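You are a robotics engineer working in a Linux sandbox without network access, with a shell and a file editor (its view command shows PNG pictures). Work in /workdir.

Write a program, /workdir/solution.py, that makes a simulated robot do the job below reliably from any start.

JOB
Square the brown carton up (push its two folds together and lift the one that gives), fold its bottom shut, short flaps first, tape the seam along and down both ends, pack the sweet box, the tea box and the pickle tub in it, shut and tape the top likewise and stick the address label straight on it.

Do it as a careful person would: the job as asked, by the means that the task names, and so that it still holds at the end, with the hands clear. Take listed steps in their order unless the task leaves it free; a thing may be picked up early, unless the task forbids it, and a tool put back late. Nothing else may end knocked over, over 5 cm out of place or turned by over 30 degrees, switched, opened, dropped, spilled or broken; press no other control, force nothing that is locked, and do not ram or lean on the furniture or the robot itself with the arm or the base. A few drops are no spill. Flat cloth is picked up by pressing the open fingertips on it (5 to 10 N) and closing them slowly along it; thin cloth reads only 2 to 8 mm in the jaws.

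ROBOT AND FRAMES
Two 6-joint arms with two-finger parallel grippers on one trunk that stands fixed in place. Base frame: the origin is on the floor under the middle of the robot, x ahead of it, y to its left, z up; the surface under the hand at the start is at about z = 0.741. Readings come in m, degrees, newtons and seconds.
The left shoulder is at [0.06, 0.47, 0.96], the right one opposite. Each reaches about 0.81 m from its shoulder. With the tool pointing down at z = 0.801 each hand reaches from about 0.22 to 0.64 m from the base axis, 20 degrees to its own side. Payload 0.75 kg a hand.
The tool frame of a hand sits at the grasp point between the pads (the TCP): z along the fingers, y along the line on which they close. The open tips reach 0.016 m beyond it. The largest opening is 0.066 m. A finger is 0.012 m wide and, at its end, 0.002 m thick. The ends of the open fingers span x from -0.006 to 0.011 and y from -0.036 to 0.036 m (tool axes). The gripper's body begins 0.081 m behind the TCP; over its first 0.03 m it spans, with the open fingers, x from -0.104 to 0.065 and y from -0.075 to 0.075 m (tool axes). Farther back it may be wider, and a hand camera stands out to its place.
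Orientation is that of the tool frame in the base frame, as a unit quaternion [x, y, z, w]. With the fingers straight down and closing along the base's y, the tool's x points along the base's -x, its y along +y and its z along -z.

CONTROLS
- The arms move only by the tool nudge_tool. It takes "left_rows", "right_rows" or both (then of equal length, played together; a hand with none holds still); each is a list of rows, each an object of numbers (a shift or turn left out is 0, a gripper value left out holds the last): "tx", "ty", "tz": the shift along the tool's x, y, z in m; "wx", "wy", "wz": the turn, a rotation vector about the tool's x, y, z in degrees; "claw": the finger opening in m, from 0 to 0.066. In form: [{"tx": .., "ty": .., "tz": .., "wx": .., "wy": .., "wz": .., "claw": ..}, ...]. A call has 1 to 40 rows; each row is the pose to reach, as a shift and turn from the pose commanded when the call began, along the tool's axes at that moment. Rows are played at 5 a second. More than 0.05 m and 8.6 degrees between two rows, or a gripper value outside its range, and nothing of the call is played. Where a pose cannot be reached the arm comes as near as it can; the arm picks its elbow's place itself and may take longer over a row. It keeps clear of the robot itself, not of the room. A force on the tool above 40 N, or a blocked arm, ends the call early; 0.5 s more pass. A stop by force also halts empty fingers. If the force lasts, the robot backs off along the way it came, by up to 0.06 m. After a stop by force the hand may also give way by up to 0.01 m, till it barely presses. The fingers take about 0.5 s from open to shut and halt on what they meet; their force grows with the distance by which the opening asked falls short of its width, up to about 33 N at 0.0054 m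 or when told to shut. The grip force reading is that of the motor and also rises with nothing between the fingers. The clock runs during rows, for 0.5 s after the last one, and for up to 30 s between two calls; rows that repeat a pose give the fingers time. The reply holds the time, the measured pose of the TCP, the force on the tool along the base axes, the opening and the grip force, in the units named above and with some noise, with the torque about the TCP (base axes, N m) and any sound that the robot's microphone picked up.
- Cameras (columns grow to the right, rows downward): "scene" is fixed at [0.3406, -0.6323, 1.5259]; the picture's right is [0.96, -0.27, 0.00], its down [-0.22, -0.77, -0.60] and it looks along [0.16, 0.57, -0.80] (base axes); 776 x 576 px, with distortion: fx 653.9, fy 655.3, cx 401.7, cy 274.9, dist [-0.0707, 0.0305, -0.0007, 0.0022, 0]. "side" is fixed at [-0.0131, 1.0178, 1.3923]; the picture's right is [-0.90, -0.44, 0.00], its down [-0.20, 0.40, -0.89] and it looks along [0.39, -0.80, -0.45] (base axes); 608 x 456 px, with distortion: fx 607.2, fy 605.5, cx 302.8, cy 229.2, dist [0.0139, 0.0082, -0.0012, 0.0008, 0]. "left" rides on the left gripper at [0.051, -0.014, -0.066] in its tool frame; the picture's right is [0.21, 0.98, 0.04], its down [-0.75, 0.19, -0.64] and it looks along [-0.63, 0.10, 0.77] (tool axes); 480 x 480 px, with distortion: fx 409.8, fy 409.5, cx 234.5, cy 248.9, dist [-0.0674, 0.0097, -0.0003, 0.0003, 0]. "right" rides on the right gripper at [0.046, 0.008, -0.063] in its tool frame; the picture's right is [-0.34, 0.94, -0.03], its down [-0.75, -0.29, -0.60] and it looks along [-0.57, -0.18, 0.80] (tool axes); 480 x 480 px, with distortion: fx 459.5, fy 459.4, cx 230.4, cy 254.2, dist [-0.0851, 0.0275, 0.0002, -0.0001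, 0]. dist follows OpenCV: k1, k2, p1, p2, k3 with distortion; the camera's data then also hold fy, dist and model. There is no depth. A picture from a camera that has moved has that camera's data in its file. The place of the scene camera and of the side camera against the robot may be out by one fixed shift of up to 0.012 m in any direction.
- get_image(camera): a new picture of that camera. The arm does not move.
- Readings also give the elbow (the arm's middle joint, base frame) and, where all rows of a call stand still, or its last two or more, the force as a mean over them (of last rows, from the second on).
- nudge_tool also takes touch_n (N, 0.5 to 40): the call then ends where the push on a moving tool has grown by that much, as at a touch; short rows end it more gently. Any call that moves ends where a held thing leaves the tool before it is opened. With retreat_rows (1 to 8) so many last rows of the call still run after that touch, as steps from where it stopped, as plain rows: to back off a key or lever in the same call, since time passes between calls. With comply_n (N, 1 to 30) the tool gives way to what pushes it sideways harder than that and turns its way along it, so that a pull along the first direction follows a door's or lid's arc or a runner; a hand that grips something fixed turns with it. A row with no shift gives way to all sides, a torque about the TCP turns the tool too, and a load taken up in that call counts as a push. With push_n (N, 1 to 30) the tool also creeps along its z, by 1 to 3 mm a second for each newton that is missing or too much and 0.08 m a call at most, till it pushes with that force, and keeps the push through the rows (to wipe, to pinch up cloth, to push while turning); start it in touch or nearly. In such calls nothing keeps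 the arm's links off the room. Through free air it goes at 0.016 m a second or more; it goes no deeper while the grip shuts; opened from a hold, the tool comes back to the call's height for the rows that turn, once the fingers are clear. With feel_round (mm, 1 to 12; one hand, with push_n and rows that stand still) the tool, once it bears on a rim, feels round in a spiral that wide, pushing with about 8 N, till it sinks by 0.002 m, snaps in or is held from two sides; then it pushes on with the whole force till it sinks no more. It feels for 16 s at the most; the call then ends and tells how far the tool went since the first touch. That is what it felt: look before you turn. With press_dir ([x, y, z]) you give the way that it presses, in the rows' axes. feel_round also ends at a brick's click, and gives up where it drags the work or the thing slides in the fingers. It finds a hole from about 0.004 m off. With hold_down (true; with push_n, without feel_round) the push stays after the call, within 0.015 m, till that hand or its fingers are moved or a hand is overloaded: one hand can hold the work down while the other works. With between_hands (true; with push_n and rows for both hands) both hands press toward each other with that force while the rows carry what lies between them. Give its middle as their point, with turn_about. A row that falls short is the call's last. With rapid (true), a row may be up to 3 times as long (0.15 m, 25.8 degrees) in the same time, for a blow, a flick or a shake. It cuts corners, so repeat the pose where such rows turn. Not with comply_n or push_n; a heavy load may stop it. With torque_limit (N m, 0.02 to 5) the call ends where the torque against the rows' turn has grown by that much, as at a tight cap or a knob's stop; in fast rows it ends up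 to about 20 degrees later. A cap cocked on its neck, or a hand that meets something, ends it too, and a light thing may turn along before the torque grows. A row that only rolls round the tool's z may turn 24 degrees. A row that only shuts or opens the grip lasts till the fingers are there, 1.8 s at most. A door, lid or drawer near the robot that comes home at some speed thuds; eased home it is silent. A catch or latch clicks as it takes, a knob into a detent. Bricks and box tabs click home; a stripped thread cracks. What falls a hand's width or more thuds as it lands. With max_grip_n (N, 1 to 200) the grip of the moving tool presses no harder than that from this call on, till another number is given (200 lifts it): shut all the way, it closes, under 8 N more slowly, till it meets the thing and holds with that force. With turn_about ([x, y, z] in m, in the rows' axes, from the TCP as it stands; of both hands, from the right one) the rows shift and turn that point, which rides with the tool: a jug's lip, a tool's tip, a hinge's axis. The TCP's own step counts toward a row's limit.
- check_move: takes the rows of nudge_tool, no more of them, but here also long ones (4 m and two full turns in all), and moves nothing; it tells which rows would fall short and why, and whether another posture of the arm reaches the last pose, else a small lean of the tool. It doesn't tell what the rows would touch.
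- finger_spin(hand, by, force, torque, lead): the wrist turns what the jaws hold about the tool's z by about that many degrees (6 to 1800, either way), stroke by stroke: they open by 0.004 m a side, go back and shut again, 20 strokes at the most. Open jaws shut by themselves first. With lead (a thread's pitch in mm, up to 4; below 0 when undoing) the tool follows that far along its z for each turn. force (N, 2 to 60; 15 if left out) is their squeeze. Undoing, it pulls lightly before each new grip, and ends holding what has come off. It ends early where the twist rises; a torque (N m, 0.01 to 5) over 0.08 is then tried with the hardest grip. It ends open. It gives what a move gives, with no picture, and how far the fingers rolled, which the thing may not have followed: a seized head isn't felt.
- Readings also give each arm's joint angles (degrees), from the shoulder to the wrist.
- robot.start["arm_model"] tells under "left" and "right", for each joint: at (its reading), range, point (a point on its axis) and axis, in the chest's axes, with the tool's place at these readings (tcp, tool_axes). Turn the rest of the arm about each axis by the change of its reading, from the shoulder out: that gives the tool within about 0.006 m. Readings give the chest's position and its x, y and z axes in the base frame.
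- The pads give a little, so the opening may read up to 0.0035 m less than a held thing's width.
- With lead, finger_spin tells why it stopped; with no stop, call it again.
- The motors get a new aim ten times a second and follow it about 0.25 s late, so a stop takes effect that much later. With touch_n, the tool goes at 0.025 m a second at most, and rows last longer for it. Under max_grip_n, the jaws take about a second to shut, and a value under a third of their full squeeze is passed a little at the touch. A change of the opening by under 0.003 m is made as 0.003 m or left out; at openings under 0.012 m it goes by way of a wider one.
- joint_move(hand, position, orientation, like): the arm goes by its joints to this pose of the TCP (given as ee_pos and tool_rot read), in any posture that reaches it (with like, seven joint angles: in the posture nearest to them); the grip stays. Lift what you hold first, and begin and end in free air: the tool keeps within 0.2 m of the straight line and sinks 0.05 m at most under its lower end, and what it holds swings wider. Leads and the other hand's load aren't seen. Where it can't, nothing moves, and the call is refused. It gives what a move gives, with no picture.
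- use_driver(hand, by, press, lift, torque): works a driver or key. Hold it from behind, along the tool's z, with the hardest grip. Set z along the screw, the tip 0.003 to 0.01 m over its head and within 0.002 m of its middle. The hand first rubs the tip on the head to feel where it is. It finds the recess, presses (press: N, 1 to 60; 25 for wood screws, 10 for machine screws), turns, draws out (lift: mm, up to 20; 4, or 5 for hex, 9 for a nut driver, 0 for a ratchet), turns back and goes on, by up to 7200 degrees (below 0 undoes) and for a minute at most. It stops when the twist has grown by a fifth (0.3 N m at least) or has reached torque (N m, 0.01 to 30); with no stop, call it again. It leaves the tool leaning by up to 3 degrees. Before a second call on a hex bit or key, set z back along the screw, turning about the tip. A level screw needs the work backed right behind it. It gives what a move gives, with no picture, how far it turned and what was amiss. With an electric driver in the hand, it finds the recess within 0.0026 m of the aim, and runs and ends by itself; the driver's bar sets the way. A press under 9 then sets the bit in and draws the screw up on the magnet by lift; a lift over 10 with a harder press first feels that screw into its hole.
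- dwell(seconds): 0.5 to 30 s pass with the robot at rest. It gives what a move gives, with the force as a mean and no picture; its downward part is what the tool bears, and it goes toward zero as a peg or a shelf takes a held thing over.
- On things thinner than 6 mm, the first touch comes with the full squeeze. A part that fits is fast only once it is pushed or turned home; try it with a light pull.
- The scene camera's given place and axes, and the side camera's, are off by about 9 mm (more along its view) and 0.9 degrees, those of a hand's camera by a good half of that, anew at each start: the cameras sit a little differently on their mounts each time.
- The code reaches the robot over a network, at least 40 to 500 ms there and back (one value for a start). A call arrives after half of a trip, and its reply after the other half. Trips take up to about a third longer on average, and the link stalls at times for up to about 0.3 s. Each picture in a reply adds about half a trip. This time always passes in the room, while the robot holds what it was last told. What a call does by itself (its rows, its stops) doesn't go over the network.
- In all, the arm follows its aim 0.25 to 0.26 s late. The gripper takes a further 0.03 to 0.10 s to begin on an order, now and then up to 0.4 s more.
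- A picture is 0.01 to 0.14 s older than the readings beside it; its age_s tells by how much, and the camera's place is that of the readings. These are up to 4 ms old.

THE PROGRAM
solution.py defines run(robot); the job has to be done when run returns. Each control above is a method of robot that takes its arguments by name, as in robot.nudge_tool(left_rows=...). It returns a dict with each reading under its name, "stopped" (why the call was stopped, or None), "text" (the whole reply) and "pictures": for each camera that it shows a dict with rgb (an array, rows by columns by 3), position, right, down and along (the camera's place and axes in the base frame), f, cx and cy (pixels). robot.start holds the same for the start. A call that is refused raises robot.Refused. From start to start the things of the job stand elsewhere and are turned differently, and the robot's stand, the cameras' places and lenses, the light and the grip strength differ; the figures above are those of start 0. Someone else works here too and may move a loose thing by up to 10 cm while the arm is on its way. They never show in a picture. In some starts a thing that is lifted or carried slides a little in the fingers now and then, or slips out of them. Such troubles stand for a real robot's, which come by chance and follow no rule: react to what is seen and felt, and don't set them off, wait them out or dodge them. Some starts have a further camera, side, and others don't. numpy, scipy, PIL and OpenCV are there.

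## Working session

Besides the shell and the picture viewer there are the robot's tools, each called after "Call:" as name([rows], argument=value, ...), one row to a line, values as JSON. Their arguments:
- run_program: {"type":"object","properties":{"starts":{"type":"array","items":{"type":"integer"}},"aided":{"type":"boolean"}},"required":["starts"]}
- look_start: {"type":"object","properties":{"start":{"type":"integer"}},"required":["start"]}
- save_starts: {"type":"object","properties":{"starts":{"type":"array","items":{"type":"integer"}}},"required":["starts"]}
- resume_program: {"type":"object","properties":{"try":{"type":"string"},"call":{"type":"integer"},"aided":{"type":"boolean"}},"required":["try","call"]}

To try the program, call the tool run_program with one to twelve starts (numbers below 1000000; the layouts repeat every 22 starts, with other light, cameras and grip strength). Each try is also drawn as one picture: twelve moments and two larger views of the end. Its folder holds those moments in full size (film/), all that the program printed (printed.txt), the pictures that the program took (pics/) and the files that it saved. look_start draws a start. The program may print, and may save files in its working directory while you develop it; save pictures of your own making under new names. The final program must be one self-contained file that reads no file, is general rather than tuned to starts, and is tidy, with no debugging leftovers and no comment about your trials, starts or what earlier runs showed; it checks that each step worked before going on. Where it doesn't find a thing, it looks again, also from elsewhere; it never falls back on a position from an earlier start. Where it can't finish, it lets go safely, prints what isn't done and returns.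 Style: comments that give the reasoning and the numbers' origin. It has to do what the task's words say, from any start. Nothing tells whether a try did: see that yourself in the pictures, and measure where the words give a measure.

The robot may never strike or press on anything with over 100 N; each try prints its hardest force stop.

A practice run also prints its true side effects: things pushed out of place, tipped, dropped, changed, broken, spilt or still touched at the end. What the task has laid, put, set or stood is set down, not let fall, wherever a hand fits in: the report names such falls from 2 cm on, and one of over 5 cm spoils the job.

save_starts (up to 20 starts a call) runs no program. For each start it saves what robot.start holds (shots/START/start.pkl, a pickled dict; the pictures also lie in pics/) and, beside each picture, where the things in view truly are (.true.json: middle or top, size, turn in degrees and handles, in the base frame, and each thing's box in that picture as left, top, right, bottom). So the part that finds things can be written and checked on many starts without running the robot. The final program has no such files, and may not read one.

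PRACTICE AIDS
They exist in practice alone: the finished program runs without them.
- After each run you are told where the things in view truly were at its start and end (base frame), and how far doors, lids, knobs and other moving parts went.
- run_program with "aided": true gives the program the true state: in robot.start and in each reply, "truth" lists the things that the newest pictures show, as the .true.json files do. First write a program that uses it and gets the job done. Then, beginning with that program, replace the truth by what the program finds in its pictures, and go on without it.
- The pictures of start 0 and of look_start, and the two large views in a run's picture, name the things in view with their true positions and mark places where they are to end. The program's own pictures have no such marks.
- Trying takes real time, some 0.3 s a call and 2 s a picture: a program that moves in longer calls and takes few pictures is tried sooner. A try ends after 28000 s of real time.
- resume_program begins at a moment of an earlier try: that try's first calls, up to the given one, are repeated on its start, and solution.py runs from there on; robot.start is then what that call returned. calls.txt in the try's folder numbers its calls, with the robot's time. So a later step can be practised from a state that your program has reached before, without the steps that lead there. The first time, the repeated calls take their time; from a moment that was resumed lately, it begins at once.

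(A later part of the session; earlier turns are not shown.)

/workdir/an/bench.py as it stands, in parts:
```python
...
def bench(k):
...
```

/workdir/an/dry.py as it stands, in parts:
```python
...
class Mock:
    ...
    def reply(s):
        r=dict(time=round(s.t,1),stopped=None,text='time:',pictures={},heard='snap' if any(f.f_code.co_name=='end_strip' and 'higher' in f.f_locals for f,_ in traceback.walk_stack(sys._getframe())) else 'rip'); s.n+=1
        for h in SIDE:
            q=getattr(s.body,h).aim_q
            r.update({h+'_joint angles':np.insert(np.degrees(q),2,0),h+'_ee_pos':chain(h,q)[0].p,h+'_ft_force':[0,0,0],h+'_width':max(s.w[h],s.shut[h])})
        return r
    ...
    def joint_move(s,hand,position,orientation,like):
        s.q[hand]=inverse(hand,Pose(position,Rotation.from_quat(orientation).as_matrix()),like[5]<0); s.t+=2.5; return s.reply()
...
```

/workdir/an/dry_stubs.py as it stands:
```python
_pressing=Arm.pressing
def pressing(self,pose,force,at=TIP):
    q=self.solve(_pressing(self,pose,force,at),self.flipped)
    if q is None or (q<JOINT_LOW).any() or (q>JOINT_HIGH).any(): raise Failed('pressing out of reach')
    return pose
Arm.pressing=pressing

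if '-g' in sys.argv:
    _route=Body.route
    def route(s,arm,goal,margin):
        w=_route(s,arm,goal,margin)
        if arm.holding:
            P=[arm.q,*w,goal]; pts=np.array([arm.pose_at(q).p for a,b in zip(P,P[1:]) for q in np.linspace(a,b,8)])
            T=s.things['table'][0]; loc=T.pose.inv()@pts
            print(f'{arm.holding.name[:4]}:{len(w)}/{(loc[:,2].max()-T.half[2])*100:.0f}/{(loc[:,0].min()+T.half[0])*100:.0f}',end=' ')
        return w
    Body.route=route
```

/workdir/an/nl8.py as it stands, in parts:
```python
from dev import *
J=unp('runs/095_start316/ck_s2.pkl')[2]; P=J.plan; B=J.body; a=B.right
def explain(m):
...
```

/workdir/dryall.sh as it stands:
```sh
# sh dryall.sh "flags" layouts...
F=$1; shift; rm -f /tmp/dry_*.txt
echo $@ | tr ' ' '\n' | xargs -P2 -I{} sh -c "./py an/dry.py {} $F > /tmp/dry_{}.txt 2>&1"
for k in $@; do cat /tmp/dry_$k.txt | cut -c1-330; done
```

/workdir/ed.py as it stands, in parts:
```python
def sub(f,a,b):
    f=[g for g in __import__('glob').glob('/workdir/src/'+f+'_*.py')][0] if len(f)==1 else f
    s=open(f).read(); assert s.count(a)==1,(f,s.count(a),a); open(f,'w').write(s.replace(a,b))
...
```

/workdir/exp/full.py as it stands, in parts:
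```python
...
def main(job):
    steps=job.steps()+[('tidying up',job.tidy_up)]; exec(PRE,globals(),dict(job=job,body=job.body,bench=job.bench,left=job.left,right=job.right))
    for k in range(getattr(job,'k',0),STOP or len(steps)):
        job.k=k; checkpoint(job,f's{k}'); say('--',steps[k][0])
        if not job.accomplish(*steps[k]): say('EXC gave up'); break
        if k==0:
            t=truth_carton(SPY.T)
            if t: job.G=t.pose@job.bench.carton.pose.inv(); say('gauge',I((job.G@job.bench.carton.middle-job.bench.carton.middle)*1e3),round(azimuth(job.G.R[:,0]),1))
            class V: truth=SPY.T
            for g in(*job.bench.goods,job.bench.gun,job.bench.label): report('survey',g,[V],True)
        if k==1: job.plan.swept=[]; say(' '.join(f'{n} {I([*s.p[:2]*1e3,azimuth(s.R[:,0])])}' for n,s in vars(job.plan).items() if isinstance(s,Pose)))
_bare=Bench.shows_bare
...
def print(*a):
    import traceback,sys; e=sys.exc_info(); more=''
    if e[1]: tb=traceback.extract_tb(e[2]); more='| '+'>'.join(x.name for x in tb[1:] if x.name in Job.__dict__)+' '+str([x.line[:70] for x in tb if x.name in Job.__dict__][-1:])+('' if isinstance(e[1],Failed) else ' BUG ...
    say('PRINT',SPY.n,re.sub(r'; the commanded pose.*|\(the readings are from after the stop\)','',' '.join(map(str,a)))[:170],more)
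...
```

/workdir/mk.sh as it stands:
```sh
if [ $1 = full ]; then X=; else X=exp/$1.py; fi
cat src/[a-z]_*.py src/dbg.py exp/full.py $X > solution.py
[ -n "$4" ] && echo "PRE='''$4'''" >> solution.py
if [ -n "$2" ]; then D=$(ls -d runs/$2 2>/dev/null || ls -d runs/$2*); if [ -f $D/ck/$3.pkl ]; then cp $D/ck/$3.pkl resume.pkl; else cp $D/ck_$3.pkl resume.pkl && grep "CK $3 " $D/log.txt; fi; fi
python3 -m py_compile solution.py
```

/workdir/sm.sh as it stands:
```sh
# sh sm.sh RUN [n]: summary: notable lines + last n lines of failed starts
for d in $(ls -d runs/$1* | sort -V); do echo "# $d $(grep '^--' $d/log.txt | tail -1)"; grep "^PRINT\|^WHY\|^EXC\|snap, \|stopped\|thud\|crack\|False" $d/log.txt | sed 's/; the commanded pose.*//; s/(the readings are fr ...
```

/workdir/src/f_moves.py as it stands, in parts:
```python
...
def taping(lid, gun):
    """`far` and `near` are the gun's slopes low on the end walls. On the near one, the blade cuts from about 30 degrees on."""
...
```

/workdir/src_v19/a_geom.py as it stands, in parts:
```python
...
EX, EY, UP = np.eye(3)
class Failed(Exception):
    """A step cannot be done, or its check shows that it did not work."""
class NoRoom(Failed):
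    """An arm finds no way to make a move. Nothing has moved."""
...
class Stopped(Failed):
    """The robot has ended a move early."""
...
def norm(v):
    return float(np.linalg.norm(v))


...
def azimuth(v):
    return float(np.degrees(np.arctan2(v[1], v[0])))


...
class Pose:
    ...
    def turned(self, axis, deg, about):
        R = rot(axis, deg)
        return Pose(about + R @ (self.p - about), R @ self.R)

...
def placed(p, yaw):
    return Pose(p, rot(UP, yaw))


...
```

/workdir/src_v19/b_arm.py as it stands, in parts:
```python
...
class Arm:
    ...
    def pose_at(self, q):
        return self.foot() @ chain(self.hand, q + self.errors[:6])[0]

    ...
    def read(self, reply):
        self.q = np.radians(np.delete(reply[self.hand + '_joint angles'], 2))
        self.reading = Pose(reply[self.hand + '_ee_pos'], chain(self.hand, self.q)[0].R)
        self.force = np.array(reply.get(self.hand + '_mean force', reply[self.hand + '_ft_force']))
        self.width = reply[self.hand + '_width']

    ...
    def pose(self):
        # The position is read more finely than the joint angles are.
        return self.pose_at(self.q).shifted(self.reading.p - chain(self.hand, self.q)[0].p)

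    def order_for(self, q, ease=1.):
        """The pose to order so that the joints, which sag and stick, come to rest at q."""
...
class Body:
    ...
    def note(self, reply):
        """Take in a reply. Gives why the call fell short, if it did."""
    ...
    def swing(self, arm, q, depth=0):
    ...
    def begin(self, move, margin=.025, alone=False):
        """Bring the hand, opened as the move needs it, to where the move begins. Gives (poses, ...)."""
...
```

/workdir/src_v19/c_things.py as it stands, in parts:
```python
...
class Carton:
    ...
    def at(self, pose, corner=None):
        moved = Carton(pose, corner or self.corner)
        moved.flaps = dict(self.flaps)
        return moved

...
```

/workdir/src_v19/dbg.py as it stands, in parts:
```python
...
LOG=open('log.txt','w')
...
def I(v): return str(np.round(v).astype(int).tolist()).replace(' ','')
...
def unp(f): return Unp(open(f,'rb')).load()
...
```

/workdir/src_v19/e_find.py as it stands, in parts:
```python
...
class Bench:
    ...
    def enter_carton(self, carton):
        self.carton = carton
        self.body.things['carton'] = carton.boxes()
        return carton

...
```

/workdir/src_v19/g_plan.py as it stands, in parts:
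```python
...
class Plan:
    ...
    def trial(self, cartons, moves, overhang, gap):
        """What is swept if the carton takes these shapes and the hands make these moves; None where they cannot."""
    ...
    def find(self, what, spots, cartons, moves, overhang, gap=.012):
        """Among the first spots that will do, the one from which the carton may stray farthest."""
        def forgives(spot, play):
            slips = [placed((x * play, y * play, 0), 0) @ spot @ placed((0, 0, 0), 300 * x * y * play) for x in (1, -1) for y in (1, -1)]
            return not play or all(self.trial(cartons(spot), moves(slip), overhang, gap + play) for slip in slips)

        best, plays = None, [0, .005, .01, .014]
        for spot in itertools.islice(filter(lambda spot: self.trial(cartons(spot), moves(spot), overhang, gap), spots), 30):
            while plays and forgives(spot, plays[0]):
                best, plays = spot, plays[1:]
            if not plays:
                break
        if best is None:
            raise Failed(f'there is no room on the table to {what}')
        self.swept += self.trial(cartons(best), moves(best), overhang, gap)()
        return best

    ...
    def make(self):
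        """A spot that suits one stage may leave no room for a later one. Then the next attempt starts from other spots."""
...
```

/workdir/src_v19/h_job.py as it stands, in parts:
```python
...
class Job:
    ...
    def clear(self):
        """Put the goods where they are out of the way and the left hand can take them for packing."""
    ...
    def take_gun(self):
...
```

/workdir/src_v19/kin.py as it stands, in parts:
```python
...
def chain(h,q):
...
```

```bash
cd /workdir && cat > e1.py <<'E'
from ed import sub, cut
sub('b','''    def swing(self, arm, q, depth=0):
        start = arm.aim_q = arm.q
        order = arm.order_for(q)
        try:
            reply = self.robot.joint_move(hand=arm.hand, position=order.p.tolist(), like=np.insert(np.degrees(q), 2, 0).tolist(),
                                          orientation=Rotation.from_matrix(order.R).as_quat().tolist())
        except self.robot.Refused as refusal:
            # joint_move refuses ways that bulge or sink much; their halves do so less.
            if depth == 3:
                raise Failed(f'the {arm.hand} arm cannot go on: {refusal}')
            self.swing(arm, (start + q) / 2, depth + 1)
            self.swing(arm, q, depth + 1)
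            return
        arm.aim, arm.order = arm.pose_at(q), order
        if self.note(reply):
            raise Stopped(f'the {arm.hand} arm was stopped on its way')
''','''    def swing(self, arm, q, depth=0):
        """If the joints' direct way bulges by 0.2 m or sinks by 0.05 m, joint_move refuses it or takes another.

        So a way is halved if it comes anywhere near that, where possible at a point with a bent wrist.
        """
        path = np.linspace(arm.q, q, 11)
        way = np.array([arm.pose_at(angles).p for angles in path])
        bulge = np.linalg.norm(way - np.linspace(way[0], way[-1], len(way)), axis=1).max()
        if bulge < .12 and way[[0, -1], 2].min() - way[:, 2].min() < .03:
            with suppress(self.robot.Refused):
                return self.turn_joints(arm, q)
        if depth == 4:
            raise Failed(f'the {arm.hand} arm finds no way on')
        for angles in (max(path[[5, 4, 6]], key=lambda angles: min(abs(angles[4]), .2)), q):
            self.swing(arm, angles, depth + 1)

    def turn_joints(self, arm, q):
        arm.aim_q = arm.q
        order = arm.order_for(q)
        reply = self.robot.joint_move(hand=arm.hand, position=order.p.tolist(), like=np.insert(np.degrees(q), 2, 0).tolist(),
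                                      orientation=Rotation.from_matrix(order.R).as_quat().tolist())
        arm.aim, arm.order = arm.pose_at(q), order
        if self.note(reply):
            raise Stopped(f'the {arm.hand} arm was stopped on its way')
''')
sub('g','''        """Among the first spots that will do, the one from which the carton may stray farthest."""
        def forgives(spot, play):''','''        """Among the first spots that will do, and some between them, the one from which the carton may stray farthest."""
        def will_do(spot):
            return self.trial(cartons(spot), moves(spot), overhang, gap)

        def forgives(spot, play):''')
sub('g','''        best, plays = None, [0, .005, .01, .014]
        for spot in itertools.islice(filter(lambda spot: self.trial(cartons(spot), moves(spot), overhang, gap), spots), 30):
''','''        def beside(spot):
            x, y, turn = self.body.chance.uniform(-.6, .6, 3) * GRID
            return spot @ placed((x, y, 0), turn)

        best, plays = None, [0, .002, .004, .006, .008, .01, .014]
        first, again = itertools.tee(itertools.islice(filter(will_do, spots), 30))
        for spot in itertools.chain(first, filter(will_do, map(beside, itertools.islice(itertools.cycle(again), 60)))):
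''')
sub('g','''        self.swept += self.trial(cartons(best), moves(best), overhang, gap)()''','''        self.swept += will_do(best)()''')
sub('g','''        """Spots round the given one, the nearest first; a turn of 7.5 degrees counts as 2 cm."""
        steps = np.array([.02, .02, 7.5])
        grid = itertools.product(*(range(-n, n + 1) for n in np.round(spans / steps).astype(int)))
        return [placed((x + dx, y + dy, self.bench.height), yaw + turn) for dx, dy, turn in (sorted(grid, key=norm) + self.offset) * steps]''','''        """Spots round the given one, the nearest first."""
        steps = itertools.product(*(range(-n, n + 1) for n in np.round(spans / GRID).astype(int)))
        return [placed((x + dx, y + dy, self.bench.height), yaw + turn) for dx, dy, turn in (sorted(steps, key=norm) + self.offset) * GRID]''')
sub('g','''class Plan:
''','''GRID = np.array([.02, .02, 7.5])        # steps between the spots that are tried: x, y and turn


class Plan:
''')
sub('h','''        self.take_gun()
        lid = self.bench.carton.lid
        try:
            _, far, near = body.begin(taping(lid, self.bench.gun), .02, alone=True)
''','''        self.take_gun()
        lid = self.bench.carton.lid
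        try:
            _, far, near = self.bring_gun()
''')
sub('h','''    def aim_gun(self):''','''    def bring_gun(self):
        """Where the arm cannot quite follow the seam, the tape may run a little askew: 3 degrees are 5 mm at its ends."""
        carton = self.bench.carton
        for turn in (0, 1.5, -1.5, 3, -3):
            askew = self.bench.enter_carton(carton.at(carton.pose.turned(UP, turn, carton.middle)))
            with suppress(NoRoom):
                return self.body.begin(taping(askew.lid, self.bench.gun), .02, alone=True)
        raise NoRoom('the tape gun cannot be run along the seam')

    def aim_gun(self):''')
E
./py e1.py; sed -n '/    def at(/,+6p' src/c_things.py
cat > an/replan.py <<'E'
from dev import *
src=open('src/g_plan.py').read().replace("        if best is None:","        LOG.append((what.split()[0]+what.split()[-1][0],7-len(plays),round(time.process_time()-T0)))\n        if best is None:")
import dev; dev.LOG=LOG=[]; exec(src,dev.__dict__)
for d in sys.argv[1:]:
    J=unp('runs/'+d+'/ck_s2.pkl')[2]; P=dev.Plan(J.bench); LOG.clear(); dev.T0=time.process_time()
    try: P.make()
    except Failed as e: print(e)
    print(int(d.split('start')[1])%22,d,LOG,' '.join(f'{n} {I([*s.p[:2]*1e3,azimuth(s.R[:,0])])}' for n,s in vars(P).items() if isinstance(s,Pose)),flush=True)
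E
timeout 560 ./py an/replan.py 095_start316 095_start315 095_start313 > /tmp/a.txt & timeout 560 ./py an/replan.py 081_start52 095_start318 095_start306 > /tmp/b.txt; wait; cat /tmp/a.txt /tmp/b.txt
```

```text
    def at(self, pose, corner=None):
        moved = Carton(pose, corner or self.corner)
        moved.flaps = dict(self.flaps)
        return moved

    @property
    def stands(self):
8 095_start316 [('shutb', 7, 3), ('squarec', 7, 7), ('openc', 0, 42), ('openc', 3, 83), ('fillc', 6, 106), ('shutt', 5, 152)] bottom [340,-40,-18] bend [360,-60,-65] flat [365,-130,-88] fill [360,40,-10] top [345,-115,-46]
7 095_start315 [('shutb', 7, 2), ('squarec', 7, 8), ('openc', 7, 14), ('fillc', 5, 69), ('shutt', 7, 83)] bottom [400,-60,-25] bend [360,-100,-50] flat [400,-160,-64] fill [355,-62,16] top [380,-80,-25]
5 095_start313 [('shutb', 7, 2), ('squarec', 7, 5), ('openc', 7, 10), ('fillc', 7, 18), ('shutt', 7, 24)] bottom [408,-60,-25] bend [428,-60,-65] flat [448,-140,-72] fill [388,-20,5] top [428,-40,-25]
8 081_start52 [('shutb', 7, 3), ('squarec', 7, 8), ('openc', 0, 43), ('openc', 2, 84), ('fillc', 6, 109), ('shutt', 4, 158)] bottom [340,-40,-18] bend [360,-60,-65] flat [360,-160,-87] fill [360,40,-10] top [342,-113,-44]
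10 095_start318 [('shutb', 6, 22), ('squarec', 7, 29), ('openc', 7, 32), ('fillc', 7, 45), ('shutt', 7, 51)] bottom [456,-84,-35] bend [445,-20,-65] flat [468,-195,-70] fill [445,40,5] top [465,-40,-32]
20 095_start306 [('shutb', 7, 2), ('squarec', 7, 6), ('openc', 5, 105), ('fillc', 6, 134), ('shutt', 7, 159)] bottom [360,-100,-32] bend [360,-60,-65] flat [417,-245,-75] fill [342,49,-1] top [380,-140,-40]
```

```bash
cd /workdir && grep -n "swing\|REFUSED" src/dbg.py; sh mk.sh full 095_start317 s12; ls -la resume.pkl
```

```text
30:                say('REFUSED',name,str(e)[:200]); raise
== CK s12 #424 t=722.6
-rw-r--r-- 1 agent agent 52417 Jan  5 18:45 resume.pkl
```

Call:
resume_program(try="095_start317", call=424, aided=true)

```text
start 317: the program ran to its end; ended at 1115 s after 230 calls; force stops 0; side effects: none; picture: runs/096_start317/film.png
truly, at the start (base frame, m): brown carton middle [0.508, -0.109, 0.735], turned -87.0 degrees; sweet box middle [0.395, 0.14, 0.751], turned 94.0 degrees; brown carton inside top [0.464, -0.112, 0.811], turned -87.0 degrees; tea box middle [0.48, 0.126, 0.753], turned 64.0 degrees; pickle tub middle [0.46, 0.28, 0.755], turned -17.0 degrees; address label middle [0.644, 0.198, 0.808], turned -82.0 degrees; brown carton front bottom flap middle [0.42, -0.114, 0.735], turned to 0.0 degrees (shut 90.0, open 0.0); brown carton left bottom flap middle [0.422, -0.084, 0.741], turned to 0.0 degrees (shut 90.0, open 0.0); brown carton back bottom flap middle [0.428, -0.264, 0.744], turned to 0.0 degrees (shut 90.0, open 0.0); brown carton right bottom flap middle [0.433, -0.293, 0.737], turned to -0.0 degrees (shut 90.0, open 0.0); brown carton left wall middle [0.507, -0.079, 0.741], turned to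 2.0 degrees (shut 90.0, open 0.0); brown carton back wall middle [0.517, -0.259, 0.744], turned to 178.0 degrees (shut 90.0, open 0.0); brown carton right wall middle [0.518, -0.289, 0.737], turned to 2.0 degrees (shut 90.0, open 0.0); brown carton left top flap middle [0.592, -0.074, 0.741], turned to 0.0 degrees (shut 90.0, open 0.0); brown carton front top flap middle [0.597, -0.104, 0.735], turned to 0.0 degrees (shut 90.0, open 0.0); brown carton back top flap middle [0.605, -0.254, 0.744], turned to 0.0 degrees (shut 90.0, open 0.0)
truly, at the end (base frame, m): brown carton middle [0.408, -0.11, 0.785], turned 145.0 degrees; sweet box middle [0.5, -0.091, 0.758], turned 55.0 degrees; brown carton inside top [0.452, -0.047, 0.741], turned 145.0 degrees; tea box middle [0.374, -0.028, 0.76], turned 58.0 degrees; pickle tub middle [0.436, -0.063, 0.758], turned -60.0 degrees; address label middle [0.472, -0.024, 0.838], turned -125.0 degrees
truly, parts that move: brown carton front bottom flap turns from 90 (shut) to 0 (open) degrees: 0 at the start, -0.8 to 90.3 on the way, 90 at the end; brown carton left bottom flap turns from 90 (shut) to 0 (open) degrees: 0 at the start, -1.9 to 115.3 on the way, 89.7 at the end; brown carton back bottom flap turns from 90 (shut) to 0 (open) degrees: 0 at the start, -22.1 to 90.3 on the way, 90 at the end; brown carton right bottom flap turns from 90 (shut) to 0 (open) degrees: -0 at the start, -0.1 to 102.8 on the way, 89.7 at the end; brown carton left wall turns from 90 (shut) to 0 (open) degrees: 2 at the start, 2 to 135 on the way, 87.4 at the end; brown carton back wall turns from 90 (shut) to 0 (open) degrees: 178 at the start, 45 to 178 on the way, 92.6 at the end; brown carton right wall turns from 90 (shut) to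 0 (open) degrees: 2 at the start, 2 to 135 on the way, 87.4 at the end; brown carton left top flap turns from 90 (shut) to 0 (open) degrees: 0 at the start, -1.4 to 106.5 on the way, 90 at the end
```

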